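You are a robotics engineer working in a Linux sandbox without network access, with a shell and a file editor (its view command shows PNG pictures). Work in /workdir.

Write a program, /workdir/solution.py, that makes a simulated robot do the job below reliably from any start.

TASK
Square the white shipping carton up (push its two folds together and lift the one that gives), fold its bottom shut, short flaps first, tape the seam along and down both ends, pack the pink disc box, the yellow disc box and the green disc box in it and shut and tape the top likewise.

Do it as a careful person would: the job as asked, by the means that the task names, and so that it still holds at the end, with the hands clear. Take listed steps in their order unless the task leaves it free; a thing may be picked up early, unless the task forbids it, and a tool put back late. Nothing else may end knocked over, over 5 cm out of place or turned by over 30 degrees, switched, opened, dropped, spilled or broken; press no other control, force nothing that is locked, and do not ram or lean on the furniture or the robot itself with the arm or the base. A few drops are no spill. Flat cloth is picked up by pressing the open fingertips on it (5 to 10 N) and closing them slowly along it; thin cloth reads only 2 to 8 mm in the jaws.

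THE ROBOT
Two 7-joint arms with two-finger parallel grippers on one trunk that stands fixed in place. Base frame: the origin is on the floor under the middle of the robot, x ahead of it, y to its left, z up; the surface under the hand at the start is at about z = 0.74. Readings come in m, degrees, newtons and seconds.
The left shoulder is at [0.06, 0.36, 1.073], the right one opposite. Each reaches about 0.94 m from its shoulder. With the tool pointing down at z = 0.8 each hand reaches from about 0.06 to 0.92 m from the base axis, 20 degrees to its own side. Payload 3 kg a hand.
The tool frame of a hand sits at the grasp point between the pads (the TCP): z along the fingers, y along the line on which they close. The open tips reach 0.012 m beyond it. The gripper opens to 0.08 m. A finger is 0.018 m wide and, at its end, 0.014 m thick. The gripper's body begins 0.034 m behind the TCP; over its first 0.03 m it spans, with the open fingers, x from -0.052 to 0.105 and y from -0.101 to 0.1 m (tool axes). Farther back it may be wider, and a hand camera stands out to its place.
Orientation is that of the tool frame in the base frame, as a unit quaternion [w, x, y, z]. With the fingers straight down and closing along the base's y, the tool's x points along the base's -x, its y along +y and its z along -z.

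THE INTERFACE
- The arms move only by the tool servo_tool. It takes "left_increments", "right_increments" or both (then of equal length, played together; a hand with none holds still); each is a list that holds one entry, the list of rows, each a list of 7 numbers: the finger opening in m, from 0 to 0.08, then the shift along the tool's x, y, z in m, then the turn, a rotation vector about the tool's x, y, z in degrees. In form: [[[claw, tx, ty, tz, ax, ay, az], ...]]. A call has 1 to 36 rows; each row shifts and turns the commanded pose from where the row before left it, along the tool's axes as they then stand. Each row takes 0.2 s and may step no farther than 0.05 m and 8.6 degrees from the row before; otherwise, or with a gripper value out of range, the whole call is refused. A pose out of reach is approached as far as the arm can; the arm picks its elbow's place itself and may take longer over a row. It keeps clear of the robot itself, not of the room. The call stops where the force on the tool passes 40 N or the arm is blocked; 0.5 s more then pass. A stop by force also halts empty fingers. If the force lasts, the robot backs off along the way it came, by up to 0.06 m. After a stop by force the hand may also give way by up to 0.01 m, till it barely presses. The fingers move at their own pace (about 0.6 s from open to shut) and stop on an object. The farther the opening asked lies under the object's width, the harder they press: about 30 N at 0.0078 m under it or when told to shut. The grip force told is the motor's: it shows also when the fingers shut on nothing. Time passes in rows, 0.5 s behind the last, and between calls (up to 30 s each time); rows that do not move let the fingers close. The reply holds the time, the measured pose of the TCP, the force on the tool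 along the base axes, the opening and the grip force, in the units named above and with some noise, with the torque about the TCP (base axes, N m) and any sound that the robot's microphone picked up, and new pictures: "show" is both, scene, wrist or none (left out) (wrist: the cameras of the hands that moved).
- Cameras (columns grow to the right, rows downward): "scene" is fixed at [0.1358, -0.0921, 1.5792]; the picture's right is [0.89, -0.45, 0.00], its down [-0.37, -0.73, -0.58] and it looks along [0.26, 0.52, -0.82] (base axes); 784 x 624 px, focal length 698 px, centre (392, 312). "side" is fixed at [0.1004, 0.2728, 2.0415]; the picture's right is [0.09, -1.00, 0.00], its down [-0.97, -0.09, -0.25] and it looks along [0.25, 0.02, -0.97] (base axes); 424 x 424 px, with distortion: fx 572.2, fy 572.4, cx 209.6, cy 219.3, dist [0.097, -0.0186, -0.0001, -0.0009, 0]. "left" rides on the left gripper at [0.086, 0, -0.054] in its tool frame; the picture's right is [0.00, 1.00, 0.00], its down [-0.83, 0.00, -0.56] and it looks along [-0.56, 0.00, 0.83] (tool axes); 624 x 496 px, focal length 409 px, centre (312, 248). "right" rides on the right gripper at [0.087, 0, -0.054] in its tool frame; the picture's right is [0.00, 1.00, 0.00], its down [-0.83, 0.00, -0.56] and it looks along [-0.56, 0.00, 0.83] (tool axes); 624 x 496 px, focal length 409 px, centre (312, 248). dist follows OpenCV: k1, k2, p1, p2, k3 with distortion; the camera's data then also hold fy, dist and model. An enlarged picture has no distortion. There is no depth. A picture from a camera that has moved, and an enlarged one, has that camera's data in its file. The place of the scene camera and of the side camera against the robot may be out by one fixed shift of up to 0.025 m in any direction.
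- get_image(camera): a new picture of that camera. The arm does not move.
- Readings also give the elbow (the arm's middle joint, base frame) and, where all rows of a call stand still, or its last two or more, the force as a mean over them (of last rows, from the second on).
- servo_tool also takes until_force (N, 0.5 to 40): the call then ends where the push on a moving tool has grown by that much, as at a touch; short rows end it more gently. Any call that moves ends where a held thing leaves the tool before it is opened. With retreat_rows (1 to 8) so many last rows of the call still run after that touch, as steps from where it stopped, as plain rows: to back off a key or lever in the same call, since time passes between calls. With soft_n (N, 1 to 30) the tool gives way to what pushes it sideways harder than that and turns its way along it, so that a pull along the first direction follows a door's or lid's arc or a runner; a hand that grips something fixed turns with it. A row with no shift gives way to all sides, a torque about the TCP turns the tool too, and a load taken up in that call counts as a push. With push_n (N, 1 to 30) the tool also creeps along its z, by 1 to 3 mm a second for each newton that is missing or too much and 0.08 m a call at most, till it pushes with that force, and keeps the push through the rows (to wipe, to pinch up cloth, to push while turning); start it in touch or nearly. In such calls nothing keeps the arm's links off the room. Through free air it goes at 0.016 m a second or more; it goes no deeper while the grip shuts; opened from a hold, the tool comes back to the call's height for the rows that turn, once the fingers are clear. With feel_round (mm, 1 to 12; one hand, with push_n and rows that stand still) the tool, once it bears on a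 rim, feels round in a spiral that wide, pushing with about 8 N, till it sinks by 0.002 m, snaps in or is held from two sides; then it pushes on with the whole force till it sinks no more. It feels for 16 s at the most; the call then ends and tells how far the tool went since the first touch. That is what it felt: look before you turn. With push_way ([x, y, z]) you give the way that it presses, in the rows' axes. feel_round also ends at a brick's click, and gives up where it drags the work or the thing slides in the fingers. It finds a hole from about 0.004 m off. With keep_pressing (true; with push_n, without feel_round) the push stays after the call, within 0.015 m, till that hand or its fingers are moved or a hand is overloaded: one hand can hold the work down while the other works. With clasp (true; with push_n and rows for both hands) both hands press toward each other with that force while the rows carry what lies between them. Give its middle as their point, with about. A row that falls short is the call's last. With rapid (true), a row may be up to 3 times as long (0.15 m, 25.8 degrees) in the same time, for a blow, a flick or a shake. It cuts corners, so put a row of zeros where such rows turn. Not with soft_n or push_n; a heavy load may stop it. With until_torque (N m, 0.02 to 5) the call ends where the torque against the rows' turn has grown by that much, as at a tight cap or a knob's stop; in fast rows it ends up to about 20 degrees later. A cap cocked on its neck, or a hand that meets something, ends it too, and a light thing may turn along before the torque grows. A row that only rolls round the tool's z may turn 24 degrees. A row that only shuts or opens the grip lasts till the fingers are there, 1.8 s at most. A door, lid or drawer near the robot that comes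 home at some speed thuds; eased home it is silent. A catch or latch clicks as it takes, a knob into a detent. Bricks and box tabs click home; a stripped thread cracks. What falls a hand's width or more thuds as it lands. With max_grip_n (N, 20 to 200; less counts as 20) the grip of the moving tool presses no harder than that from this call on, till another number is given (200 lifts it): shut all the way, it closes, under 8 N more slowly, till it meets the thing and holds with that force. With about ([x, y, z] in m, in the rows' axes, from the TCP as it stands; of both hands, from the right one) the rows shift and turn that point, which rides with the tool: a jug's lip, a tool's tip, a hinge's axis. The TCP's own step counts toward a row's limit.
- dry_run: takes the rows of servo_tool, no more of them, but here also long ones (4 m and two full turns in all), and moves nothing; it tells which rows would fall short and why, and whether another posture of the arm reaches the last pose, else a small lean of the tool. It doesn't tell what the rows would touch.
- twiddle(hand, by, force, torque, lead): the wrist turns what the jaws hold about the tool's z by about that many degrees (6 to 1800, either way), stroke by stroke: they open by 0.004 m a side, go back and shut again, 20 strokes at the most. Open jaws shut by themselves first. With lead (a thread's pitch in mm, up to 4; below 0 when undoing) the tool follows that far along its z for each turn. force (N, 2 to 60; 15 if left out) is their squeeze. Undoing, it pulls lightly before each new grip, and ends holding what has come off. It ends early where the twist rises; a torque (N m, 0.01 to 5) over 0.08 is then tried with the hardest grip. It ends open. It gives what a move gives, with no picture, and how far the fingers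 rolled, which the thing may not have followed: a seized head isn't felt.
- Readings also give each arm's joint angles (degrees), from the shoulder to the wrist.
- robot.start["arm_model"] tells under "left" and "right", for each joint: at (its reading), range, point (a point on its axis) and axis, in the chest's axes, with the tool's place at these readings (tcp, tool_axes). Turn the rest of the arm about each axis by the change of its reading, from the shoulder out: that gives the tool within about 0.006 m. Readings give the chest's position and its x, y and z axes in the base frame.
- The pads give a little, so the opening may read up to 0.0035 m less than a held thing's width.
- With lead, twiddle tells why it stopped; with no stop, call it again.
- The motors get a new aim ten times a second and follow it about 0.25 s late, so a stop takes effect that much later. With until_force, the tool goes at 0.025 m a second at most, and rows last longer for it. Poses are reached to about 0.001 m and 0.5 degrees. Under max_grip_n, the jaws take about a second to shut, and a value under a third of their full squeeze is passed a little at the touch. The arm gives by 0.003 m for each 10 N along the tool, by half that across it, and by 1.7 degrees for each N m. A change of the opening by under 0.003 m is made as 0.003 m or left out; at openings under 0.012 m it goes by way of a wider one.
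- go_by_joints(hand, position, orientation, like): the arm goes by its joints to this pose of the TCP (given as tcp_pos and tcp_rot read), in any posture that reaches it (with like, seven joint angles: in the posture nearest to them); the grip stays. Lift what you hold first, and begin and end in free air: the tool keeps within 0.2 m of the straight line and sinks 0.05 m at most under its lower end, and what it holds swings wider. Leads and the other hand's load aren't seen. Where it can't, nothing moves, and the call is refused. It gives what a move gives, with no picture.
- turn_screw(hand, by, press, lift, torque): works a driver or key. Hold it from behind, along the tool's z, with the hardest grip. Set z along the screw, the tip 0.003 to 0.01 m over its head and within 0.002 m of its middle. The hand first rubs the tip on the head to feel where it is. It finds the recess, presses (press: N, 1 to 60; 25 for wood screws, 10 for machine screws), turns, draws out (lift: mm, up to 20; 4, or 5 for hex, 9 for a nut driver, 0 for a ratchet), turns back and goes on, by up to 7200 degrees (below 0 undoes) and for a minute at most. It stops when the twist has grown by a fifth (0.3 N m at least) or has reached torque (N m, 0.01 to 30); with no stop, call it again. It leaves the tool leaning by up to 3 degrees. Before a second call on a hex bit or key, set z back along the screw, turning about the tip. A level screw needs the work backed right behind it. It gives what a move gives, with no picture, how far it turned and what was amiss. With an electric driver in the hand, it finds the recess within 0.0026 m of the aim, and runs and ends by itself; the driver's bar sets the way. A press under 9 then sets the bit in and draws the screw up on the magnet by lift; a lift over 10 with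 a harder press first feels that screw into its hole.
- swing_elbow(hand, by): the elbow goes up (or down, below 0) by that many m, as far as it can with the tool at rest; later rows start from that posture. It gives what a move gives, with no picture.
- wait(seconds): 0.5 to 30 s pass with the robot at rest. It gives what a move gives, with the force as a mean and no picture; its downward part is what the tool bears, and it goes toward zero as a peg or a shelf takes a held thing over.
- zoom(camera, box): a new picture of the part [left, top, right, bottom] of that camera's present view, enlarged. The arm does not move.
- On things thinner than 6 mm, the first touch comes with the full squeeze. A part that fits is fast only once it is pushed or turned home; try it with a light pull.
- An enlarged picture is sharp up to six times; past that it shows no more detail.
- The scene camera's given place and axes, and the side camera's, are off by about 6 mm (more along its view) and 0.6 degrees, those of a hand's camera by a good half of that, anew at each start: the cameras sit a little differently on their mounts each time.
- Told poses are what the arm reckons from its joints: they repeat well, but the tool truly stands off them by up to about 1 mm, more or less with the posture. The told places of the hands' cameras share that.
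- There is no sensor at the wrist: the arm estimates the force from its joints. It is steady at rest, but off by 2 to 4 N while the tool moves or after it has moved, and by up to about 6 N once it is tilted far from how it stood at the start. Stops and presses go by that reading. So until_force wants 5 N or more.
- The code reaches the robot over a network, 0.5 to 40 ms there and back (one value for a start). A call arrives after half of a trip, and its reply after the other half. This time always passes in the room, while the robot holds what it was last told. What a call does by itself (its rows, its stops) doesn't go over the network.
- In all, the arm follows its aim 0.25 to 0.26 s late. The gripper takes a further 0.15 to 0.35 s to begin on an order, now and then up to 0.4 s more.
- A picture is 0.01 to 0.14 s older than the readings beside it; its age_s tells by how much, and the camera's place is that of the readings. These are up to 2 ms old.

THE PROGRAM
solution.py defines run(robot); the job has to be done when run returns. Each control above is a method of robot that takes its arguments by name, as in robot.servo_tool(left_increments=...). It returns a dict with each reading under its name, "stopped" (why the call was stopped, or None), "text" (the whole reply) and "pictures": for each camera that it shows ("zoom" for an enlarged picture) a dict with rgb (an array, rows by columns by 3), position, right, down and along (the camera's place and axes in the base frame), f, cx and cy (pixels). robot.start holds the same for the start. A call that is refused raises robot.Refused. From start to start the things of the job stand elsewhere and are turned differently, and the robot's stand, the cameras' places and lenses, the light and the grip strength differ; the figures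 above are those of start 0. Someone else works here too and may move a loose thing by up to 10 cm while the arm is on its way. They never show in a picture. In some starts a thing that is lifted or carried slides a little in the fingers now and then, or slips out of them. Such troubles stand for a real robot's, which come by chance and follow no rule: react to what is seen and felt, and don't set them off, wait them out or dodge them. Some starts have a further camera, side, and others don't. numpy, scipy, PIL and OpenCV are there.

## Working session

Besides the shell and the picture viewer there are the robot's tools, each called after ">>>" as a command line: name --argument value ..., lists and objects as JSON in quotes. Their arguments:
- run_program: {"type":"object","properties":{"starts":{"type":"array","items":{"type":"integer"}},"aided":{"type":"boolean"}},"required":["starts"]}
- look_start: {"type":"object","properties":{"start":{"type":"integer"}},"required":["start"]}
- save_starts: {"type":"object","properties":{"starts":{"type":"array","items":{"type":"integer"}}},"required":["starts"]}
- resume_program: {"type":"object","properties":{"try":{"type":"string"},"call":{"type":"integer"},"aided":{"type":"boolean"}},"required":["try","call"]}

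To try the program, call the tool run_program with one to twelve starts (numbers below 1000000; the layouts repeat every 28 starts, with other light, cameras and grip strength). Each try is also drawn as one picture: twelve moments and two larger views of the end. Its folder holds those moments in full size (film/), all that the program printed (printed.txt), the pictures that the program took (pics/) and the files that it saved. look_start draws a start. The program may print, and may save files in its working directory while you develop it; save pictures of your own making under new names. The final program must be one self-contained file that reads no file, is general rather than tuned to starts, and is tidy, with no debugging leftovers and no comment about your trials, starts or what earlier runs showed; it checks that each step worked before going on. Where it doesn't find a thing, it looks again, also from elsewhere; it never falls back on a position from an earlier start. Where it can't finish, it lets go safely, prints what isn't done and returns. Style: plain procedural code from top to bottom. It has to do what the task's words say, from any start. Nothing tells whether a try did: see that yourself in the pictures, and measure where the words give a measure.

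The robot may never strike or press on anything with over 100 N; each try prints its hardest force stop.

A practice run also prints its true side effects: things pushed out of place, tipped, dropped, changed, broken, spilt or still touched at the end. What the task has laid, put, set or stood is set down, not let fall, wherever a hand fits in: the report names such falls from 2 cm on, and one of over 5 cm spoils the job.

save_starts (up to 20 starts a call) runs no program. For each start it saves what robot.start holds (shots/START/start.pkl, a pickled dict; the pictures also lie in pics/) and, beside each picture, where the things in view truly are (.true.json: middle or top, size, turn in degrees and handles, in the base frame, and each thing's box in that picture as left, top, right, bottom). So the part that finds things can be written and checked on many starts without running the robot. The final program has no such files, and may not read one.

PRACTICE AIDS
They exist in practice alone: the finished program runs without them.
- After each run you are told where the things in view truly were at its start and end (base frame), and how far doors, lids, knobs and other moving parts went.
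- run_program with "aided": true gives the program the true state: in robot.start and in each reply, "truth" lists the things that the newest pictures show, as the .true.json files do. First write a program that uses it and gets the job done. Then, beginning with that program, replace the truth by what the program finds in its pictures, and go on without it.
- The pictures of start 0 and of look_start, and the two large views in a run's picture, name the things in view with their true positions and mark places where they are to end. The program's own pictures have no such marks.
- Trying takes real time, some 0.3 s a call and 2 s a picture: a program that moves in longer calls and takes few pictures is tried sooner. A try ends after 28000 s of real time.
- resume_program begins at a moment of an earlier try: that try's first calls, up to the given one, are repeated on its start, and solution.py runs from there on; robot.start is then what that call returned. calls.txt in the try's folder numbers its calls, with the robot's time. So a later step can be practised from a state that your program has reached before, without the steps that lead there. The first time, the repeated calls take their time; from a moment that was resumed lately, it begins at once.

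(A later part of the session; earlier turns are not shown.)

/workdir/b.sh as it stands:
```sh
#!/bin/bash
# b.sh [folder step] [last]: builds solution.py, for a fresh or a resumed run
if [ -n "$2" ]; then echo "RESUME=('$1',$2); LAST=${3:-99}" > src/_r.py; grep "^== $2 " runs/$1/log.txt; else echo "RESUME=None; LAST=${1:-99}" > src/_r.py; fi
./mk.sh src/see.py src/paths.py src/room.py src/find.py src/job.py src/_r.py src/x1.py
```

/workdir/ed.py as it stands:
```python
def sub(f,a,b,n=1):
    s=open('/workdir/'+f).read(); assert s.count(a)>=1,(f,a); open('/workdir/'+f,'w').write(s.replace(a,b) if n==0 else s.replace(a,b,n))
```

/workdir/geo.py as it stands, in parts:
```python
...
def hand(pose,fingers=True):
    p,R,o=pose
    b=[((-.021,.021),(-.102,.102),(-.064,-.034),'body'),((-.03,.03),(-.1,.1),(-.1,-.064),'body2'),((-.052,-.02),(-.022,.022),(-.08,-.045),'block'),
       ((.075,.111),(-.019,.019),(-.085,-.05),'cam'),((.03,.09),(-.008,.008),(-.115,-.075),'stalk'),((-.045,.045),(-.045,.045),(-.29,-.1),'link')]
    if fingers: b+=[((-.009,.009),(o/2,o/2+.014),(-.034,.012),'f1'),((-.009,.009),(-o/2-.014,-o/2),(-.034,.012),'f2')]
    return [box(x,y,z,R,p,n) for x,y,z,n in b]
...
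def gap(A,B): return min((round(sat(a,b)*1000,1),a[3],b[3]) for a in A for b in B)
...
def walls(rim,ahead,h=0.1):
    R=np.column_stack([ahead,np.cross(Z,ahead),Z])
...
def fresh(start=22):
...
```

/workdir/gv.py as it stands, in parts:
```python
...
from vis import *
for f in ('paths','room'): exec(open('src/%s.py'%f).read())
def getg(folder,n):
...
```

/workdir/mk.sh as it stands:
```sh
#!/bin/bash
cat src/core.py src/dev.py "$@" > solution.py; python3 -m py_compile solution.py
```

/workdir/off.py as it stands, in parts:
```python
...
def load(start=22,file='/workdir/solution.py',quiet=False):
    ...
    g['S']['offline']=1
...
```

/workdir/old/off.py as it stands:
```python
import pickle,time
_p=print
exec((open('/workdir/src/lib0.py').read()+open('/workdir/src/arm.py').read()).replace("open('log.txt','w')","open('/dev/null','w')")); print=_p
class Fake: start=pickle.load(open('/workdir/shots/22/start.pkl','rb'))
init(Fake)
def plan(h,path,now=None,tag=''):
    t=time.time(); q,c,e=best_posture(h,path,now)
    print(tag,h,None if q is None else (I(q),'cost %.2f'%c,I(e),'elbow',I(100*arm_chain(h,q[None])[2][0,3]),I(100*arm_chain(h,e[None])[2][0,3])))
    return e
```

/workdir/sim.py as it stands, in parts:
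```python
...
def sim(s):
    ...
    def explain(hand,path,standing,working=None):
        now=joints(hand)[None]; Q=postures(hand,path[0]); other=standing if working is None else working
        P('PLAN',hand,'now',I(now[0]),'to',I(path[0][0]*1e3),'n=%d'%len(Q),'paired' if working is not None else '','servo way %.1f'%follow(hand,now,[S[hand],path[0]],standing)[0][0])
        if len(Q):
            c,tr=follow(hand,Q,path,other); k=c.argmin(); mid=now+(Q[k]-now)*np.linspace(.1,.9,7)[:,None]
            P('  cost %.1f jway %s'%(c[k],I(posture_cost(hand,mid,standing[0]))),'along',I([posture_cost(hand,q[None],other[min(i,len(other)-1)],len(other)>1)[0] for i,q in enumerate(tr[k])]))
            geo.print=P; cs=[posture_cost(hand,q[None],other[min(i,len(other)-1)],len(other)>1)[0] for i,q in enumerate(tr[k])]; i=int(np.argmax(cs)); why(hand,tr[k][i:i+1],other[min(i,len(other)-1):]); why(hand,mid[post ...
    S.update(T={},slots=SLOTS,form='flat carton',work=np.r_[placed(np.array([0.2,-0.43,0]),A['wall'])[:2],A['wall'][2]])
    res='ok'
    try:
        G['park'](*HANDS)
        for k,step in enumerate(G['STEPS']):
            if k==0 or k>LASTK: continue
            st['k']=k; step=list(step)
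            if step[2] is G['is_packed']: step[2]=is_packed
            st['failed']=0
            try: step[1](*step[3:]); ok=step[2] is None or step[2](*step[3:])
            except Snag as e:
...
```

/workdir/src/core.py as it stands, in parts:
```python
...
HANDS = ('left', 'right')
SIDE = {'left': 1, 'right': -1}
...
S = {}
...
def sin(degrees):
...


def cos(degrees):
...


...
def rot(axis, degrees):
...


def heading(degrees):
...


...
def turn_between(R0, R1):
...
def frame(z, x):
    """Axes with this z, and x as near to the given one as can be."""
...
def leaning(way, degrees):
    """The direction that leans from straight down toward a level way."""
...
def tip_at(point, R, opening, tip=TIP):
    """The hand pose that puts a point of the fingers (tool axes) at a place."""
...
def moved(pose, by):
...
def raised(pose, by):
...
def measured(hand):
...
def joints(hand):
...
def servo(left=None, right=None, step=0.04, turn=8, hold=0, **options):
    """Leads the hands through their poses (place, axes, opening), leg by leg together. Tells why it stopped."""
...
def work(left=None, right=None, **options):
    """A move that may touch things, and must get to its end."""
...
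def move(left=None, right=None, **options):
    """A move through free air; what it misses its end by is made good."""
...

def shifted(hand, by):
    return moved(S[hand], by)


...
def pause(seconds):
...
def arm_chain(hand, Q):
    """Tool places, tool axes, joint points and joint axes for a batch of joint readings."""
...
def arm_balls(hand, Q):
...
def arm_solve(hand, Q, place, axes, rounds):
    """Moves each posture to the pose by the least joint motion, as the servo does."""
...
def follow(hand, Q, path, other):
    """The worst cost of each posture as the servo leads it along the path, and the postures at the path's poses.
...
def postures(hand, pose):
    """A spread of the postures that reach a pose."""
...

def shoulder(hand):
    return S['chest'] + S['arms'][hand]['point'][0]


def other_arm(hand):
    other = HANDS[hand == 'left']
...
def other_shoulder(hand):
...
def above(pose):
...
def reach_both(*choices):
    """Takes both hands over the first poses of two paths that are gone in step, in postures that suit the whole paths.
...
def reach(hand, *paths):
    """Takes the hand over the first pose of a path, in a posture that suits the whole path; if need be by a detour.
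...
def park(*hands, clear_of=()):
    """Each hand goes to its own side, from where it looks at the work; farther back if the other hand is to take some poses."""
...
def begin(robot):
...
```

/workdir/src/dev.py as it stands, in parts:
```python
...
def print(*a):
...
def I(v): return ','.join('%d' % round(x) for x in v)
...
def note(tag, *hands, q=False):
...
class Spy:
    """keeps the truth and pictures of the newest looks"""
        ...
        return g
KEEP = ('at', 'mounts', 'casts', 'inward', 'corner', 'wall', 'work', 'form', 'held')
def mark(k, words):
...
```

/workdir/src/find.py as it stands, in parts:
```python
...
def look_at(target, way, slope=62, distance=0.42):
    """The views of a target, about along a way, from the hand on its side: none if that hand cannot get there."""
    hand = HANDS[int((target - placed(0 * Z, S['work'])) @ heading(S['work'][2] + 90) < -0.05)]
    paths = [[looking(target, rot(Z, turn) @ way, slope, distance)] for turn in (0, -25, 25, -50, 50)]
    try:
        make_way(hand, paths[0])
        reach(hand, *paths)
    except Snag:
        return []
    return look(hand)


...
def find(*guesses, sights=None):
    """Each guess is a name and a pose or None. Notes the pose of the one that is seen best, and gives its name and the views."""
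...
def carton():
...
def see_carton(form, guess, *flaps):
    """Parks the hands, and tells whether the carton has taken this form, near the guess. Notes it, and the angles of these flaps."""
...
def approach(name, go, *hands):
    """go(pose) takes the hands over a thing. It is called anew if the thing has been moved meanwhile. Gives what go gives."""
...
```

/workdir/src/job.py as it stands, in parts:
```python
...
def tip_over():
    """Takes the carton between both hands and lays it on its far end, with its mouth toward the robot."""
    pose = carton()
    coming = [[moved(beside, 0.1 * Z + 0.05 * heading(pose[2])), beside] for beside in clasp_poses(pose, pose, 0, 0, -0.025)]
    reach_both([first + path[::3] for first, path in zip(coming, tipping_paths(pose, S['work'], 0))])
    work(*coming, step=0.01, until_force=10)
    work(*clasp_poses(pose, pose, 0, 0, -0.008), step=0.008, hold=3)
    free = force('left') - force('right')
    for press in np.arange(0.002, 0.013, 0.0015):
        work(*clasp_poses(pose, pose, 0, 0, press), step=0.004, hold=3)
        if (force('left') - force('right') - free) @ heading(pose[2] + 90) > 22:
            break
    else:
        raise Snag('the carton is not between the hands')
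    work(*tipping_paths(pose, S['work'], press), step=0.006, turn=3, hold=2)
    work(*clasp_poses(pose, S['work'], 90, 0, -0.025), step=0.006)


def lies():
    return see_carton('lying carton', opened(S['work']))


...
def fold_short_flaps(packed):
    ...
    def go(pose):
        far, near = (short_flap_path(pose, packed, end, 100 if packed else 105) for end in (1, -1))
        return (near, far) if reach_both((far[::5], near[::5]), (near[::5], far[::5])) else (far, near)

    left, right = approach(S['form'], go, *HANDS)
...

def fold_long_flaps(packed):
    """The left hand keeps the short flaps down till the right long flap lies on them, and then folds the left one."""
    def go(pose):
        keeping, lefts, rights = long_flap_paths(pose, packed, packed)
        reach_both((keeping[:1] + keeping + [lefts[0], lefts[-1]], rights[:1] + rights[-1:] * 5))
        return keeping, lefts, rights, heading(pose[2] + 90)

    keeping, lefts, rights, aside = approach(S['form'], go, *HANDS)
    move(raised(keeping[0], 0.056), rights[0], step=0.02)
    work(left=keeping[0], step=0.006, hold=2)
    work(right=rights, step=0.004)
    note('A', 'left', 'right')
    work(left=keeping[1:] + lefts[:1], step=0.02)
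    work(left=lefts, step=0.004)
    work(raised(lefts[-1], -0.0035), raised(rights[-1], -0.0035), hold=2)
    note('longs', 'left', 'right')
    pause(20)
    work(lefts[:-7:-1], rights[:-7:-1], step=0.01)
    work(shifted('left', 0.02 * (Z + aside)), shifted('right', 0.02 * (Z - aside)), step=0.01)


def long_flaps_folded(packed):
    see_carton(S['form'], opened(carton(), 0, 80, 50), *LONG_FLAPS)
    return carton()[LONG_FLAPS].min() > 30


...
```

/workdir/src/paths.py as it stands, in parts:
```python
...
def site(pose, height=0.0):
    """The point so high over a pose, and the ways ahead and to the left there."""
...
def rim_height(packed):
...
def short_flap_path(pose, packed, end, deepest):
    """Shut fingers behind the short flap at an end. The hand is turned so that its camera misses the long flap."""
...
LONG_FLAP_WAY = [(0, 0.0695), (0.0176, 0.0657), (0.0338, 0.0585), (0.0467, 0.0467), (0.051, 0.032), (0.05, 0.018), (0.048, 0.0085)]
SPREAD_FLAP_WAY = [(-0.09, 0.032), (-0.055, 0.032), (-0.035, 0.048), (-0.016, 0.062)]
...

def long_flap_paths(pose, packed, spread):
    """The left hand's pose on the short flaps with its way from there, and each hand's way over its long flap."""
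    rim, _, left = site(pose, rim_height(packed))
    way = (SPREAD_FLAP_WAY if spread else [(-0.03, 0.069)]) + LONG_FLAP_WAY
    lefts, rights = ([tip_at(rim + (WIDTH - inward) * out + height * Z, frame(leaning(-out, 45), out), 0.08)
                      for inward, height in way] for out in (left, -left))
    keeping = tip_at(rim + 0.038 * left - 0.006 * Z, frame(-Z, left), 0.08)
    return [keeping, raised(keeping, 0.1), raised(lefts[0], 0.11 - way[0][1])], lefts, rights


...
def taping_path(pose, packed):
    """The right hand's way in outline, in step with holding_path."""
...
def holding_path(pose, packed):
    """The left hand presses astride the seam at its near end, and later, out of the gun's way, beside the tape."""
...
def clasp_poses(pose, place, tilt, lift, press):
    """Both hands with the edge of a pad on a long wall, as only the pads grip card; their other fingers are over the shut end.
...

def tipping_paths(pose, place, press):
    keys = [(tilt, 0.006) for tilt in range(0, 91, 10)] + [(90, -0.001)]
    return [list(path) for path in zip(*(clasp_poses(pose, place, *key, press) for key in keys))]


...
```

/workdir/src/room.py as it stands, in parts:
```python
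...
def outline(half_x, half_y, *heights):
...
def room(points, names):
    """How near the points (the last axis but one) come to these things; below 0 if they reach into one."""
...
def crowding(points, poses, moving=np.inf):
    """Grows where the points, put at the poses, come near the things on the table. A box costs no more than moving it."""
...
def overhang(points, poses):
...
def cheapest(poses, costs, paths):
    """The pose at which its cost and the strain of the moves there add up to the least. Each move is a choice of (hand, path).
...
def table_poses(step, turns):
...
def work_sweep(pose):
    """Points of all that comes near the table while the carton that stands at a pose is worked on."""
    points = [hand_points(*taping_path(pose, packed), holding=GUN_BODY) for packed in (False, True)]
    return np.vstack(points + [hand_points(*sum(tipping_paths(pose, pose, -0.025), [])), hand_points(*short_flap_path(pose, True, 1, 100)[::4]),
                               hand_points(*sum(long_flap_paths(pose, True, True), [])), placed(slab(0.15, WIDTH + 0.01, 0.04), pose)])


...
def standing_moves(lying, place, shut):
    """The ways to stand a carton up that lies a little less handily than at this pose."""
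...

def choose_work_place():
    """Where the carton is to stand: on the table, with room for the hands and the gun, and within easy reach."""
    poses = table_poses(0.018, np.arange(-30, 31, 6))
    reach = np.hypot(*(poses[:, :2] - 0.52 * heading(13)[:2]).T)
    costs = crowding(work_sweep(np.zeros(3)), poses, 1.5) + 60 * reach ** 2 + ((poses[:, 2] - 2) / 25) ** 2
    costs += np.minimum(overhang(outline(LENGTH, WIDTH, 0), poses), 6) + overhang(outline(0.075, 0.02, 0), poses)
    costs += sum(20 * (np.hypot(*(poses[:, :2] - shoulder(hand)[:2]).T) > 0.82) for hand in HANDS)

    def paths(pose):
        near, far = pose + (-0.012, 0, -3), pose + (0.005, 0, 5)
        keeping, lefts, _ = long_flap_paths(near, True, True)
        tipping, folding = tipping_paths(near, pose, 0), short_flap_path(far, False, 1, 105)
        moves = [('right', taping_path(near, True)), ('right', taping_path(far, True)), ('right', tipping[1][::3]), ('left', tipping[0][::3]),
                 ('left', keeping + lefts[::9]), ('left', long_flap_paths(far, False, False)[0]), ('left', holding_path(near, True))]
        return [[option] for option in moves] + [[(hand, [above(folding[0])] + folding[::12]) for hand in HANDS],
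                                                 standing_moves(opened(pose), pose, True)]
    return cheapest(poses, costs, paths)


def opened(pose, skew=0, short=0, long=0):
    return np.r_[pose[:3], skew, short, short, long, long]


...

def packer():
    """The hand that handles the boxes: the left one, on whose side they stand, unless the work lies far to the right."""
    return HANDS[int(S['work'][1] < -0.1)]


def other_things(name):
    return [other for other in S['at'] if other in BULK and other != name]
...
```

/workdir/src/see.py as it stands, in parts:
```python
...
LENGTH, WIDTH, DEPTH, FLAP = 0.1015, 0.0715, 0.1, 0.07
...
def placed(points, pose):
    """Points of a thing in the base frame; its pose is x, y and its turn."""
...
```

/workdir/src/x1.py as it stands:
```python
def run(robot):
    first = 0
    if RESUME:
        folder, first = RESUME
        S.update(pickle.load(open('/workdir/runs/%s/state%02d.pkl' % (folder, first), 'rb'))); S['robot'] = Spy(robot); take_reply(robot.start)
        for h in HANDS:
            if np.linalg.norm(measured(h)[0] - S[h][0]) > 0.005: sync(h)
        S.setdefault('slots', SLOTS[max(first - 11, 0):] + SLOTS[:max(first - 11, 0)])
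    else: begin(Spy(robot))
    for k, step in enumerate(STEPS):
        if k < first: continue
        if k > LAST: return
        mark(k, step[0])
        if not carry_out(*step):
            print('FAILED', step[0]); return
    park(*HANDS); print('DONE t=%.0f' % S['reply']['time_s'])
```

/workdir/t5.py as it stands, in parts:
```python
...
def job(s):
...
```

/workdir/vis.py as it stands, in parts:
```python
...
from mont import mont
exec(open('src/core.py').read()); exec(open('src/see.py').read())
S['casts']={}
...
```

```bash
cd /workdir && pkill -f sim.py; python3 - <<'EOF'
from ed import sub
sub('src/find.py',"    hand = HANDS[int((target - placed(0 * Z, S['work'])) @ heading(S['work'][2] + 90) < -0.05)]","    hand = 'right' if (target - placed(0 * Z, S['work'])) @ heading(S['work'][2] + 90) < -0.05 else packer()")
EOF
timeout 570 python3 sim.py -v 8 25 | cut -c1-220 | grep -v "reach .* 0\.[0-9] " | head -90
```

```text
 8 FAIL 4
[1]   work 603,-229,12 14.6+2.6 n=21 gaps 28,99,151,30,31 0.0,0.1,0.1,0.3,0.0,0.0,0.1,0.4,1.6
[1]   flat 692,-262,0 2.1+2.7 n=26 gaps -16,44,67,128,34 1.0,1.7,0.0
[1]   shift pink 757,-81,158 797,-21,173 askew 0
[1]   route 626,-347,-42 634,-330,-42 634,-330,-21 692,-262,0
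[1]     truth 
[2]   reach left 2.4 J 49,53,-36,39,28,93,116 -> 49,53,-21,66,51,54,100
[2]     truth 
[3]   reach right 3.7 J 2,-26,6,153,-61,18,-122 -> -1,46,16,60,-11,121,-179
[3]   stand right 43
[3]     truth 
[4]SNAG the arms have no postures for the next move
[4]PLAN right now 5,-18,-12,118,0,79,-73 to 734,-185,1095 n=17 paired servo way 1.5
[4]  cost 46.3 jway 0,0,0,0,0,0,0 along 46,46,26,26,26,25,3,2
[4]  r 19,44,-9,47,6,104,113          lim q7  5 wall cam 153 low 138 gap f3-t245 -91
[4]  r 17,38,-9,54,5,102,94           lim q7 24 wall hb 195 low 138 gap el-hb 47
[4]PLAN right now 5,-18,-12,118,0,79,-73 to 734,-185,1095 n=17 paired servo way 1.5
[4]  cost 46.2 jway 0,0,0,0,0,0,0 along 44,44,26,25,25,25,3,2
[4]  r 21,45,-13,47,9,104,112         lim q7  7 wall cam 153 low 138 gap f3-t245 -84
[4]  r 19,38,-13,54,8,102,93          lim q7 25 wall hb 197 low 138 gap el-hb 44
[4]PLAN right now 5,-18,-12,118,0,79,-73 to 734,-185,1095 n=17 paired servo way 1.5
[4]  cost 45.7 jway 0,0,0,0,0,0,0 along 44,44,26,25,25,25,3,2
[4]  r 21,45,-13,47,9,104,112         lim q7  7 wall cam 153 low 138 gap f3-t245 -84
[4]  r 19,38,-13,54,8,102,93          lim q7 25 wall hb 197 low 138 gap el-hb 44
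1:rmiss=22 3:rrank=3.7
25 FAIL 4
[1]   work 600,-253,0 15.1+3.1 n=38 gaps 117,45,118,21,88 0.1,0.1,0.0,0.1,0.1,1.1,0.1,0.4,1.1
[1]   flat 636,-337,15 0.9+2.3 n=30 gaps 116,43,151,51,61 1.0,1.2,0.0
[1]   route 720,-366,-30 653,-351,-30 653,-351,-8 636,-337,15
[1]     truth 
[2]   reach left 1.8 J 17,48,51,57,-35,89,-201 -> 9,63,53,76,-42,38,-197
[2]     truth 
[3]   reach right 2.4 J 49,-60,-57,160,-91,38,-142 -> 148,-55,-121,67,-27,122,-155
[3]   stand right 43
[3]   reach right 1.1 s 97,48,-131,121,38,94,-97 -> 97,48,-131,121,38,94,-97
[3]     truth 
[4]SNAG the arms have no postures for the next move
[4]PLAN right now 97,48,-131,121,38,94,-97 to 732,-232,1095 n=13 paired servo way 42.1
[4]  cost 46.4 jway 1,3,4,25,26,25,3 along 46,46,29,26,26,25,3,2
[4]  r 30,43,-36,55,24,103,113        lim q7  6 wall cam 163 low 138 gap f3-t245 -92
[4]  r 55,45,-71,79,29,100,36         lim q2 53 wall t245 250 low 138 gap f3-hb -8
[4]PLAN right now 97,48,-131,121,38,94,-97 to 732,-232,1095 n=13 paired servo way 42.1
[4]  cost 46.4 jway 1,3,4,25,26,25,3 along 46,46,29,26,26,25,3,2
[4]  r 30,43,-36,55,24,103,113        lim q7  6 wall cam 163 low 138 gap f3-t245 -92
[4]  r 55,45,-71,79,29,100,36         lim q2 53 wall t245 250 low 138 gap f3-hb -8
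[4]PLAN right now 97,48,-131,121,38,94,-97 to 732,-232,1095 n=13 paired servo way 42.1
[4]  cost 46.4 jway 1,3,4,25,26,25,3 along 46,46,29,26,26,25,3,2
[4]  r 30,43,-36,55,24,103,113        lim q7  6 wall cam 163 low 138 gap f3-t245 -92
[4]  r 55,45,-71,79,29,100,36         lim q2 53 wall t245 250 low 138 gap f3-hb -8
```

```bash
cd /workdir && cat > t21.py <<'EOF'
from t5 import *
import geo; G=geo.g
s=8; fresh(s); S.update(pickle.load(open('v/layouts.pkl','rb'))[s]); S['work']=np.array([.6,-.24,3])
def sp(pose, packed, end, deepest, aslant, l0=15, l1=15):
    rim, ahead, _ = site(pose, rim_height(packed) - 0.0035)
    inward, path = -end * ahead, []
    aside = np.cross(inward, Z)
    for angle in range(-20, deepest + 1, 5):
        axes = rot(inward,-aslant)@rot(aside, l0 + l1 * np.clip(angle / 90, 0, 1)) @ frame(-Z, aside * cos(24) - inward * sin(24))
        flap, behind = sin(angle) * inward + cos(angle) * Z, sin(angle) * Z - cos(angle) * inward
        path.append(tip_at(rim - LENGTH * inward + 0.05 * flap + 0.016 * behind + 0.01 * aside, axes, 0.0, (0, 0, 0.003)))
    return [moved(path[0],.05*Z-aslant/140*aside)]+path
pose=np.array([.6,-.24,0]); rim,ahead,left=site(pose,rim_height(False))
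F=[flap(rim,i,WIDTH,.1,a) for i in (left,-left) for a in (0,)]
for a in (0,8,12,16,20):
    N,Fa=sp(pose,False,-1,105,a),sp(pose,False,1,105,a)
    print(a,min(gap(hand(p),F) for p in N[1:]),min(gap(hand(p),walls(rim,ahead)) for p in N[1:]),min(gap(hand(p),hand(q)) for p,q in zip(N,Fa)))
def pair(left,right):
    left,right=[above(left[0])]+left,[above(right[0])]+right
    Q=postures('left',left[0]); best=(99,)
    if not len(Q): return best
    c,tr=follow('left',Q,left,other_shoulder('left'))
    for k in np.argsort(c)[:4]:
        Q=postures('right',right[0])
        if not len(Q): return best
        c2,t2=follow('right',Q,right,arm_balls('left',tr[k])); best=min(best,(round(c[k]+c2.min(),1),round(c[k],1)))
    return best
for P in ((.603,-.229,12),(.6,-.253,0),(.61,-.24,3),(.61,-.24,-6),(.59,-.265,3)):
    for packed in (False,True):
        print(P,packed,[pair(sp(P,packed,-1,105,a)[:1]+sp(P,packed,-1,105,a)[1::5],sp(P,packed,1,105,b)[:1]+sp(P,packed,1,105,b)[1::5])[0] for a,b in ((0,0),(12,0),(8,8),(12,12),(16,16))])
EOF
python3 t21.py | sed 's/np.float64//g'
```

```text
0 ((1.7), 'body', 'flap') ((12.2), 'body', 'short') ((23.5), 'block', 'body')
8 ((1.3), 'cam', 'flap') ((6.9), 'body', 'short') ((8.8), 'body2', 'body2')
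12 ((-1.5), 'cam', 'flap') ((4.4), 'body', 'short') ((-4.8), 'body2', 'body2')
16 ((-5.8), 'cam', 'flap') ((1.9), 'body', 'short') ((-7.3), 'body2', 'body2')
20 ((-10.0), 'cam', 'flap') ((-0.6), 'body', 'short') ((-15.1), 'body', 'body')
(0.603, -0.229, 12) False [(46.9), (27.0), (25.2), (4.8), (3.1)]
(0.603, -0.229, 12) True [(46.9), (4.6), (4.5), (2.5), (3.1)]
(0.6, -0.253, 0) False [(46.0), (27.7), (24.0), (2.8), (1.6)]
(0.6, -0.253, 0) True [(46.1), (27.6), (4.8), (1.4), (1.1)]
(0.61, -0.24, 3) False [(45.8), (31.0), (24.9), (4.0), (2.3)]
(0.61, -0.24, 3) True [(46.1), (31.0), (24.3), (1.9), (1.5)]
(0.61, -0.24, -6) False [(50.8), (37.3), (23.9), (2.3), (1.1)]
(0.61, -0.24, -6) True [(50.8), (31.0), (2.8), (1.2), (0.7)]
(0.59, -0.265, 3) False [(43.4), (26.4), (5.1), (3.5), (2.0)]
(0.59, -0.265, 3) True [(44.3), (4.1), (2.9), (1.8), (1.5)]
```

```bash
cd /workdir && python3 - <<'EOF'
from ed import sub
sub('t21.py',"rot(inward,-aslant)@","rot(inward,-aslant*np.clip(1.2-angle/85,0,1))@")
sub('t21.py',"for a in (0,8,12,16,20):","for a in (0,12,16,20,25):")
sub('t21.py',"((0,0),(12,0),(8,8),(12,12),(16,16))","((20,0),(12,12),(16,16),(20,20),(25,25))")
EOF
python3 t21.py | sed 's/np.float64//g'
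```

```text
0 ((1.7), 'body', 'flap') ((12.2), 'body', 'short') ((23.5), 'block', 'body')
12 ((1.7), 'body', 'flap') ((12.2), 'body', 'short') ((22.2), 'body2', 'body2')
16 ((1.7), 'body', 'flap') ((12.2), 'body', 'short') ((13.6), 'body2', 'body2')
20 ((1.7), 'body', 'flap') ((12.2), 'body', 'short') ((7.9), 'body2', 'body2')
25 ((1.7), 'body', 'flap') ((12.2), 'body', 'short') ((1.7), 'body2', 'body2')
(0.603, -0.229, 12) False [(25.3), (24.1), (23.9), 99, 99]
(0.603, -0.229, 12) True [(3.0), (3.4), (4.7), 99, 99]
(0.6, -0.253, 0) False [(25.0), (23.2), (4.0), (3.5), (3.7)]
(0.6, -0.253, 0) True [(3.9), (2.5), (2.1), (1.9), (1.9)]
(0.61, -0.24, 3) False [(26.9), (23.9), (24.0), (4.4), (4.3)]
(0.61, -0.24, 3) True [(22.9), (3.5), (2.8), (2.4), (2.5)]
(0.61, -0.24, -6) False [(33.8), (23.0), (23.0), (23.0), (23.0)]
(0.61, -0.24, -6) True [(30.7), (3.1), (2.2), (2.0), (3.7)]
(0.59, -0.265, 3) False [(5.2), (23.0), (4.2), (3.5), (3.3)]
(0.59, -0.265, 3) True [(4.0), (2.2), (2.0), (2.4), (2.3)]
```

```bash
cd /workdir && cat > src/x2.py <<'EOF'


def run(robot):
    begin(Spy(robot)); S['wall'] = (Y, 5.0); S['corner'] = np.zeros(3); S['inward'] = X
    sh = shoulder('left'); way = heading(-10)
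    print('shoulder', I(sh * 1e3), I(arm_chain('left', joints('left')[None])[2][0].ravel() * 1e3))
    work(right=moved(S['right'], -0.4 * Y))
    for lean in (0, 30):
        for z in (0.91, 1.0, 1.1):
            R = frame(leaning(way, lean), -way); base = np.array([sh[0], sh[1], z + 0.11 * 0])
            if z < 1.05: continue
            work(left=(base + 0.55 * way + 0.0 * Z, R, 0.08))
            for dz in (0, -0.05):
                for d in np.arange(0.72, 1.1, 0.02):
                    servo(left=(base + d * way + dz * Z, R, 0.08), hold=1)
                    p = measured('left')[0]; e = np.linalg.norm(p - base - d * way - dz * Z)
                    if e > 0.001 or joints('left')[3] < 45: print(lean, round(z + dz, 2), 'd %.2f miss %.0f' % (d, e * 1e3), I(joints('left')), I(turn_between(R, measured('left')[1])))
                    if e > 0.02: break
                work(left=(base + 0.6 * way, R, 0.08))
EOF
./mk.sh src/see.py src/paths.py src/room.py src/find.py src/job.py src/x2.py
```

```text
(no output)
```

>>> run_program --starts '[8]' --aided true

```text
start 8: the program crashed; ended at 4 s after 2 calls; force stops 1, the hardest at 40 N; side effects: none; picture: runs/087_start8/film.png
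truly, at the start (base frame, m): white shipping carton middle [0.673, -0.295, 0.741], turned -132.0 degrees; disc box middle [0.757, -0.081, 0.778], turned 158.0 degrees; white shipping carton inside top [0.64, -0.265, 0.813], turned -132.0 degrees; disc box middle [0.874, -0.2, 0.778], turned 93.0 degrees; disc box middle [0.912, -0.094, 0.778], turned -53.0 degrees; white shipping carton back bottom flap middle [0.516, -0.342, 0.75], turned to 0.0 degrees (shut 90.0, open 0.0); white shipping carton back wall middle [0.58, -0.399, 0.75], turned to 178.0 degrees (shut 90.0, open 0.0); white shipping carton back top flap middle [0.643, -0.456, 0.75], turned to 0.0 degrees (shut 90.0, open 0.0); white shipping carton front bottom flap middle [0.61, -0.238, 0.741], turned to 0.0 degrees (shut 90.0, open 0.0); white shipping carton left bottom flap middle [0.633, -0.218, 0.747], turned to 0.0 degrees (shut 90.0, open 0.0); white shipping carton left wall middle [0.694, -0.273, 0.747], turned to 2.0 degrees (shut 90.0, open 0.0); red tape gun middle [0.492, -0.641, 0.769], turned -49.0 degrees; white shipping carton front top flap middle [0.737, -0.353, 0.741], turned to 0.0 degrees (shut 90.0, open 0.0); white shipping carton left top flap middle [0.754, -0.328, 0.747], turned to 0.0 degrees (shut 90.0, open 0.0)
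truly, at the end (base frame, m): white shipping carton middle [0.673, -0.295, 0.741], turned -132.0 degrees; disc box middle [0.757, -0.081, 0.778], turned 158.0 degrees; white shipping carton inside top [0.64, -0.265, 0.813], turned -132.0 degrees; disc box middle [0.874, -0.2, 0.778], turned 93.0 degrees; disc box middle [0.912, -0.094, 0.778], turned -53.0 degrees; red tape gun middle [0.492, -0.641, 0.769], turned -49.0 degrees; folded baby t-shirt middle [0.296, -0.75, 0.79], turned -135.0 degrees; folded baby t-shirt middle [0.292, -0.753, 0.77], turned -134.0 degrees; folded baby t-shirt middle [0.298, -0.749, 0.75], turned -136.0 degrees
truly, parts that move: white shipping carton back bottom flap turns from 90 (shut) to 0 (open) degrees: 0 at the start, 0 to 0 on the way, 0 at the end; white shipping carton back wall turns from 90 (shut) to 0 (open) degrees: 178 at the start, 178 to 178 on the way, 178 at the end; white shipping carton back top flap turns from 90 (shut) to 0 (open) degrees: 0 at the start, 0 to 0 on the way, 0 at the end; white shipping carton front bottom flap turns from 90 (shut) to 0 (open) degrees: 0 at the start, 0 to 0 on the way, 0 at the end; white shipping carton left bottom flap turns from 90 (shut) to 0 (open) degrees: 0 at the start, 0 to 0 on the way, 0 at the end; white shipping carton left wall turns from 90 (shut) to 0 (open) degrees: 2 at the start, 2 to 2 on the way, 2 at the end; white shipping carton front top flap turns from 90 (shut) to 0 (open) degrees: 0 at the start, 0 to 0 on the way, 0 at the end; white shipping carton left top flap turns from 90 (shut) to 0 (open) degrees: 0 at the start, 0 to 0 on the way, 0 at the end
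Traceback (most recent call last):
  File "solution.py", line 2003, in run
    work(left=(base + 0.55 * way + 0.0 * Z, R, 0.08))
    ~~~~^^^^^^^^^^^^^^^^^^^^^^^^^^^^^^^^^^^^^^^^^^^^^
  File "solution.py", line 174, in work
    raise Snag('a move was stopped: ' + stopped)
<run_path>.Snag: a move was stopped: stopped in row 3 (left hand): the force on the tool passed its limit at 40 N (the readings are from after the stop); the commanded pose is now the measured one
```

```bash
cd /workdir && cat runs/$(ls runs | tail -1)/log.txt | cut -c1-170
```

```text
shoulder 60,360,1073 60,360,1073,60,360,1073,131,337,1380,205,307,1361,565,160,1303,565,160,1303,646,127,1196
     !! t=3.6 stopped in row 3 (left hand): the force on the tool passed its limit at 40 N (the readings are from after the stop); the commanded
```

```bash
cd /workdir && cat > src/x2.py <<'EOF'


def run(robot):
    begin(robot)
    sh = shoulder('left'); way = heading(-42); cur = S['left']
    print(I(cur[0] * 1e3), I(joints('left')))
    for lean in (0, 30):
        for z in (0.91, 1.0, 1.1):
            R = frame(leaning(way, lean), -way); base = np.array([sh[0], sh[1], z])
            P = [cur] + [(base + d * way, R) for d in [0.6] + list(np.arange(0.70, 1.02, 0.01))]
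            rows = [[0.08, *map(float, a[1].T @ (b[0] - a[0])), *map(float, turn_between(a[1], b[1]))] for a, b in zip(P, P[1:])]
            t = robot.dry_run(left_increments=[rows])['text']
            print(lean, z, t[:330].replace('\n', ' / '))
            Q = postures('left', P[1])[:1]; o = []
            for d, p in zip(np.arange(0.70, 1.02, 0.01), P[2:]):
                Q, m = arm_solve('left', Q, p[0], p[1], 6)
                if 5 < Q[0, 3] < 42 and m[0] < .001: o.append('%.2f:%d' % (d, Q[0, 3]))
            print('   model', *o)
EOF
./mk.sh src/see.py src/paths.py src/room.py src/find.py src/job.py src/x2.py
```

```text
(no output)
```

>>> run_program --starts '[8]'

```text
start 8: the program ran to its end; ended at 1 s after 6 calls; force stops 0; side effects: none; picture: runs/088_start8/film.png
truly, at the start (base frame, m): white shipping carton middle [0.673, -0.295, 0.741], turned -132.0 degrees; disc box middle [0.757, -0.081, 0.778], turned 158.0 degrees; white shipping carton inside top [0.64, -0.265, 0.813], turned -132.0 degrees; disc box middle [0.874, -0.2, 0.778], turned 93.0 degrees; disc box middle [0.912, -0.094, 0.778], turned -53.0 degrees; white shipping carton back bottom flap middle [0.516, -0.342, 0.75], turned to 0.0 degrees (shut 90.0, open 0.0); white shipping carton back wall middle [0.58, -0.399, 0.75], turned to 178.0 degrees (shut 90.0, open 0.0); white shipping carton back top flap middle [0.643, -0.456, 0.75], turned to 0.0 degrees (shut 90.0, open 0.0); white shipping carton front bottom flap middle [0.61, -0.238, 0.741], turned to 0.0 degrees (shut 90.0, open 0.0); white shipping carton left bottom flap middle [0.633, -0.218, 0.747], turned to 0.0 degrees (shut 90.0, open 0.0); white shipping carton left wall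 middle [0.694, -0.273, 0.747], turned to 2.0 degrees (shut 90.0, open 0.0); red tape gun middle [0.492, -0.641, 0.769], turned -49.0 degrees; white shipping carton front top flap middle [0.737, -0.353, 0.741], turned to 0.0 degrees (shut 90.0, open 0.0); white shipping carton left top flap middle [0.754, -0.328, 0.747], turned to 0.0 degrees (shut 90.0, open 0.0)
truly, at the end (base frame, m): white shipping carton middle [0.673, -0.295, 0.741], turned -132.0 degrees; disc box middle [0.757, -0.081, 0.778], turned 158.0 degrees; white shipping carton inside top [0.64, -0.265, 0.813], turned -132.0 degrees; disc box middle [0.874, -0.2, 0.778], turned 93.0 degrees; disc box middle [0.912, -0.094, 0.778], turned -53.0 degrees; white shipping carton back bottom flap middle [0.516, -0.342, 0.75], turned to 0.0 degrees (shut 90.0, open 0.0); white shipping carton back wall middle [0.58, -0.399, 0.75], turned to 178.0 degrees (shut 90.0, open 0.0); white shipping carton back top flap middle [0.643, -0.456, 0.75], turned to 0.0 degrees (shut 90.0, open 0.0); white shipping carton front bottom flap middle [0.61, -0.238, 0.741], turned to 0.0 degrees (shut 90.0, open 0.0); white shipping carton left bottom flap middle [0.633, -0.218, 0.747], turned to 0.0 degrees (shut 90.0, open 0.0); white shipping carton left wall middle [0.694, -0.273, 0.747], turned to 2.0 degrees (shut 90.0, open 0.0); red tape gun middle [0.492, -0.641, 0.769], turned -49.0 degrees; white shipping carton front top flap middle [0.737, -0.353, 0.741], turned to 0.0 degrees (shut 90.0, open 0.0); white shipping carton left top flap middle [0.754, -0.328, 0.747], turned to 0.0 degrees (shut 90.0, open 0.0)
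truly, parts that move: white shipping carton back bottom flap turns from 90 (shut) to 0 (open) degrees: 0 at the start, 0 to 0 on the way, 0 at the end; white shipping carton back wall turns from 90 (shut) to 0 (open) degrees: 178 at the start, 178 to 178 on the way, 178 at the end; white shipping carton back top flap turns from 90 (shut) to 0 (open) degrees: 0 at the start, 0 to 0 on the way, 0 at the end; white shipping carton front bottom flap turns from 90 (shut) to 0 (open) degrees: 0 at the start, 0 to 0 on the way, 0 at the end; white shipping carton left bottom flap turns from 90 (shut) to 0 (open) degrees: 0 at the start, 0 to 0 on the way, 0 at the end; white shipping carton left wall turns from 90 (shut) to 0 (open) degrees: 2 at the start, 2 to 2 on the way, 2 at the end; white shipping carton front top flap turns from 90 (shut) to 0 (open) degrees: 0 at the start, 0 to 0 on the way, 0 at the end; white shipping carton left top flap turns from 90 (shut) to 0 (open) degrees: 0 at the start, 0 to 0 on the way, 0 at the end
```

```bash
cd /workdir && cat runs/$(ls runs | tail -1)/log.txt | cut -c1-400
```

```text
646,126,1096 18,14,4,97,-1,70,23
0 0.91 left hand would fall short: row 13, 14, 15, 16, 17, 18, 19, 20, 21, 22, 23, 24, 25, 26, 27, 28, 29, 30, 31, 32, 33, 34 (row 13: the arm is stretched; short by 0.004 m and 0.0 degrees; no clear posture reaches the last pose from here)
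   model 0.80:39
0 1.0 left hand would fall short: row 12, 13, 14, 15, 16, 17, 18, 19, 20, 21, 22, 23, 24, 25, 26, 27, 28, 29, 30, 31, 32, 33, 34 (row 12: the arm is stretched; short by 0.005 m and 0.0 degrees; no clear posture reaches the last pose from here)
   model 0.79:37
0 1.1 left hand would fall short: row 10, 11, 12, 13, 14, 15, 16, 17, 18, 19, 20, 21, 22, 23, 24, 25, 26, 27, 28, 29, 30, 31, 32, 33, 34 (row 10: the arm is stretched; short by 0.012 m and 0.0 degrees; no clear posture reaches the last pose from here)
   model 0.76:38
30 0.91 left hand would fall short: row 23, 24, 25, 26, 27, 28, 29, 30, 31, 32, 33, 34 (row 23: the arm is stretched; short by 0.012 m and 0.0 degrees; no clear posture reaches the last pose from here)
   model 0.89:39
30 1.0 left hand would fall short: row 22, 23, 24, 25, 26, 27, 28, 29, 30, 31, 32, 33, 34 (row 22: the arm is stretched; short by 0.005 m and 0.0 degrees; no clear posture reaches the last pose from here)
   model 0.89:39
30 1.1 left hand would fall short: row 21, 22, 23, 24, 25, 26, 27, 28, 29, 30, 31, 32, 33, 34 (row 21: the arm is stretched; short by 0.01 m and 0.0 degrees; no clear posture reaches the last pose from here)
   model 0.88:26
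```

```bash
cd /workdir && python3 - <<'EOF'
from ed import sub
sub('src/room.py','''def packer():
    """The hand that handles the boxes: the left one, on whose side they stand, unless the work lies far to the right."""
    return HANDS[int(S['work'][1] < -0.1)]


''','')
for f in ('room','find','job'): sub('src/%s.py'%f,"packer()","S['lead']",0)
sub('src/find.py',"""yaw]
    park(*HANDS)""","""yaw]
    S['lead'] = HANDS[int(S['work'][1] < -0.1)]
    park(*HANDS)""")
sub('src/core.py',"def shifted(hand, by):",'''def led(lead, other):
    """The paths of the lead hand, which is the one nearer to the work, and of the other hand, in the order left, right."""
    return (lead, other)[::SIDE[S['lead']]]


def shifted(hand, by):''')
sub('src/paths.py',"""    aside = np.cross(inward, Z)
    for angle in range(-20, deepest + 1, 5):
        axes = rot(aside, 15""","""    aside = SIDE[S['lead']] * np.cross(inward, Z)
    for angle in range(-20, deepest + 1, 5):
        axes = rot(np.cross(inward, Z), 15""")
sub('src/paths.py','''    """The left hand's pose on the short flaps with its way from there, and each hand's way over its long flap."""
    rim, _, left = site(pose, rim_height(packed))
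    way = (SPREAD_FLAP_WAY if spread else [(-0.03, 0.069)]) + LONG_FLAP_WAY
    lefts, rights = ([tip_at(rim + (WIDTH - inward) * out + height * Z, frame(leaning(-out, 45), out), 0.08)
                      for inward, height in way] for out in (left, -left))
    keeping = tip_at(rim + 0.038 * left - 0.006 * Z, frame(-Z, left), 0.08)
    return [keeping, raised(keeping, 0.1), raised(lefts[0], 0.11 - way[0][1])], lefts, rights
''','''    """The lead hand's pose on the short flaps with its way from there, its way over its long flap, and the other hand's."""
    rim, _, left = site(pose, rim_height(packed))
    way, own = (SPREAD_FLAP_WAY if packed else [(-0.03, 0.069)]) + LONG_FLAP_WAY, SIDE[S['lead']] * left
    first, second = ([tip_at(rim + (WIDTH - inward) * out + height * Z, frame(leaning(-out, 45), out), 0.08)
                      for inward, height in way] for out in (-own, own))
    keeping = tip_at(rim + 0.038 * own - 0.006 * Z, frame(-Z, own), 0.08)
    return [keeping, raised(keeping, 0.1), raised(second[0], 0.11 - way[0][1])], second, first
''')
sub('src/paths.py',"def long_flap_paths(pose, packed, spread):","def long_flap_paths(pose, packed):")
sub('src/room.py',"long_flap_paths(pose, True, True)","long_flap_paths(pose, True)")
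s=open('src/job.py').read()
a,b=s.index('def fold_long_flaps'),s.index('def long_flaps_folded')
s=s[:a]+'''def fold_long_flaps(packed):
    """The lead hand keeps the short flaps down till the first long flap lies on them, and then folds the second."""
    def go(pose):
        keeping, second, first = long_flap_paths(pose, packed)
        reach_both(led(keeping[:1] + keeping + [second[0], second[-1]], first[:1] + first[-1:] * 5))
        return keeping, second, first, heading(pose[2] + 90)

    keeping, second, first, aside = approach(S['form'], go, *HANDS)
    move(*led(raised(keeping[0], 0.056), first[0]), step=0.02)
    work(*led(keeping[0], None), step=0.006, hold=2)
    work(*led(None, first), step=0.004)
    note('A', 'left', 'right')
    work(*led(keeping[1:] + second[:1], None), step=0.02)
    work(*led(second, None), step=0.004)
    work(*led(raised(second[-1], -0.0035), raised(first[-1], -0.0035)), hold=2)
    note('longs', 'left', 'right')
    pause(20)
    work(*led(second[:-7:-1], first[:-7:-1]), step=0.01)
    work(shifted('left', 0.02 * (Z + aside)), shifted('right', 0.02 * (Z - aside)), step=0.01)


'''+s[b:]
open('src/job.py','w').write(s)
sub('src/job.py',"""        return (near, far) if reach_both((far[::5], near[::5]), (near[::5], far[::5])) else (far, near)
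""","""        options = [led(far, near), led(near, far)]
        return options[reach_both(*([path[::5] for path in paths] for paths in options))]
""")
# tipping
sub('src/paths.py','''def tipping_paths(pose, place, press):''','''def lying_place(work):
    """The carton is laid down at the work place; if that is far from the left hand, it is turned toward it."""
    return work + (0, 0, 25 * (S['lead'] == 'right'))


def tipping_paths(pose, place, press):''')
sub('src/job.py',"""    pose = carton()
    coming""","""    pose, place = carton(), lying_place(S['work'])
    coming""")
sub('src/job.py',"tipping_paths(pose, S['work'], 0)","tipping_paths(pose, place, 0)")
sub('src/job.py',"tipping_paths(pose, S['work'], press)","tipping_paths(pose, place, press)")
sub('src/job.py',"clasp_poses(pose, S['work'], 90","clasp_poses(pose, place, 90")
sub('src/job.py',"see_carton('lying carton', opened(S['work']))","see_carton('lying carton', opened(lying_place(S['work'])))")
sub('src/room.py',"tipping_paths(pose, pose, -0.025)","tipping_paths(pose, lying_place(pose), -0.025)")
s=open('src/room.py').read()
a,b=s.index('def choose_work_place'),s.index('def opened')
s=s[:a]+'''def choose_work_place():
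    """Where the carton is to stand: on the table, with room for the hands and the gun, and within easy reach."""
    poses, side = table_poses(0.018, np.arange(-30, 31, 6)), SIDE[S['lead']]
    handiest = 0.52 * heading(13 * side)[:2], 2 if side > 0 else -20
    costs = 60 * ((poses[:, :2] - handiest[0]) ** 2).sum(1) + ((poses[:, 2] - handiest[1]) / 25) ** 2
    costs += crowding(work_sweep(np.zeros(3)), poses, 1.5) + overhang(outline(LENGTH, WIDTH, 0) * (1 if side > 0 else 0.8), poses)

    def paths(pose):
        near, far = pose + (-0.012, 0, -3), pose + (0.005, 0, 5)
        keeping, second, _ = long_flap_paths(near, True)
        tipping, folding = tipping_paths(near, lying_place(pose), 0), short_flap_path(far, False, 1, 105)
        moves = [('right', taping_path(near, True)), ('right', taping_path(far, True)), ('right', tipping[1][::3]), ('left', tipping[0][::3]),
                 ('left', holding_path(near, True)), (S['lead'], keeping + second[::9]), (S['lead'], [above(folding[0])] + folding[::12])]
        return [[option] for option in moves] + [standing_moves(opened(lying_place(pose)), pose, True)]
    return cheapest(poses, costs, paths)


'''+s[b:]
open('src/room.py','w').write(s)
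sub('src/core.py','''def shoulder(hand):
    return S['chest'] + S['arms'][hand]['point'][0]


''','')
sub('sim.py',"    res='ok'\n","    res='ok'; S['lead']=HANDS[int(S['work'][1] < -0.1)]\n")
sub('src/x1.py',"        S.setdefault('slots'","        S.setdefault('lead', 'left'); S.setdefault('slots'")
sub('src/dev.py',"'form', 'held')","'form', 'held', 'lead')")
EOF
timeout 570 python3 sim.py -v 8 25 | cut -c1-220 | grep -v "reach .* 0\.[0-9] " | grep -v truth | head -70
```

```text
 8 FAIL 6
[1]   work 578,-306,6 7.0+2.5 n=90 gaps 117,131,208,27,8 0.0,0.1,1.2,0.1,0.2,0.0,0.0,0.9
[1]   flat 608,-348,5 1.4+2.6 n=20 gaps 54,141,189,26,21 1.0,1.6,0.0
[1]   route 626,-347,-42 617,-347,-42 617,-347,-18 608,-348,5
[2]   reach left 2.0 J 16,50,56,56,-40,90,-206 -> 7,66,59,76,-45,42,-202
[3]   reach right 2.6 J 45,-69,-48,168,-89,51,-134 -> 143,-51,-121,74,-31,122,-164
[3]   stand right 43
[3]   reach right 1.0 J 69,-60,-54,118,-43,99,-38 -> 69,-60,-54,118,-43,99,-38
[4]   reach right 2.0 s 138,-61,-99,56,-59,114,-107 -> 134,-69,-102,88,-53,105,-83
[4]   reach left 1.5 s 46,47,35,51,-40,85,15 -> 45,57,24,62,-55,62,25
[4]     flaps 5,62,62,0,0
[5]     flaps 0,80,80,50,50
[6]SNAG the arms have no postures for the next move
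[6]PLAN left now 20,15,39,83,-10,81,10 to 514,-320,1095 n=0  servo way 68.6
[6]PLAN left now 20,15,39,83,-10,81,10 to 514,-320,1095 n=0  servo way 68.6
[6]PLAN left now 20,15,39,83,-10,81,10 to 514,-320,1095 n=0  servo way 68.6

25 FAIL 6
[1]   work 601,-304,-12 3.0+1.7 n=14 gaps 111,70,148,25,36 0.3,0.1,0.1,0.1,0.1,0.0,0.0,1.0
[1]   flat 636,-337,10 1.1+2.4 n=40 gaps 102,28,139,35,64 0.9,1.5,0.0
[1]   route 720,-366,-30 678,-351,-30 678,-351,-10 636,-337,10
[2]   reach left 2.2 J 16,55,59,49,-44,93,-206 -> 6,70,62,71,-50,45,-202
[3]   reach right 2.2 J 51,-59,-53,160,-92,44,-134 -> 137,-52,-119,75,-23,117,-148
[3]   stand right 43
[3]   reach right 1.0 J 65,-60,-48,125,-40,97,-16 -> 65,-60,-48,125,-40,97,-16
[4]     flaps 5,62,62,0,0
[5]     flaps 0,80,80,50,50
[6]SNAG the arms have no postures for the next move
[6]PLAN left now 13,22,42,76,-13,84,-13 to 523,-291,1095 n=0  servo way 36.7
[6]PLAN left now 13,22,42,76,-13,84,-13 to 523,-291,1095 n=0  servo way 36.7
[6]PLAN left now 13,22,42,76,-13,84,-13 to 523,-291,1095 n=0  servo way 36.7
```

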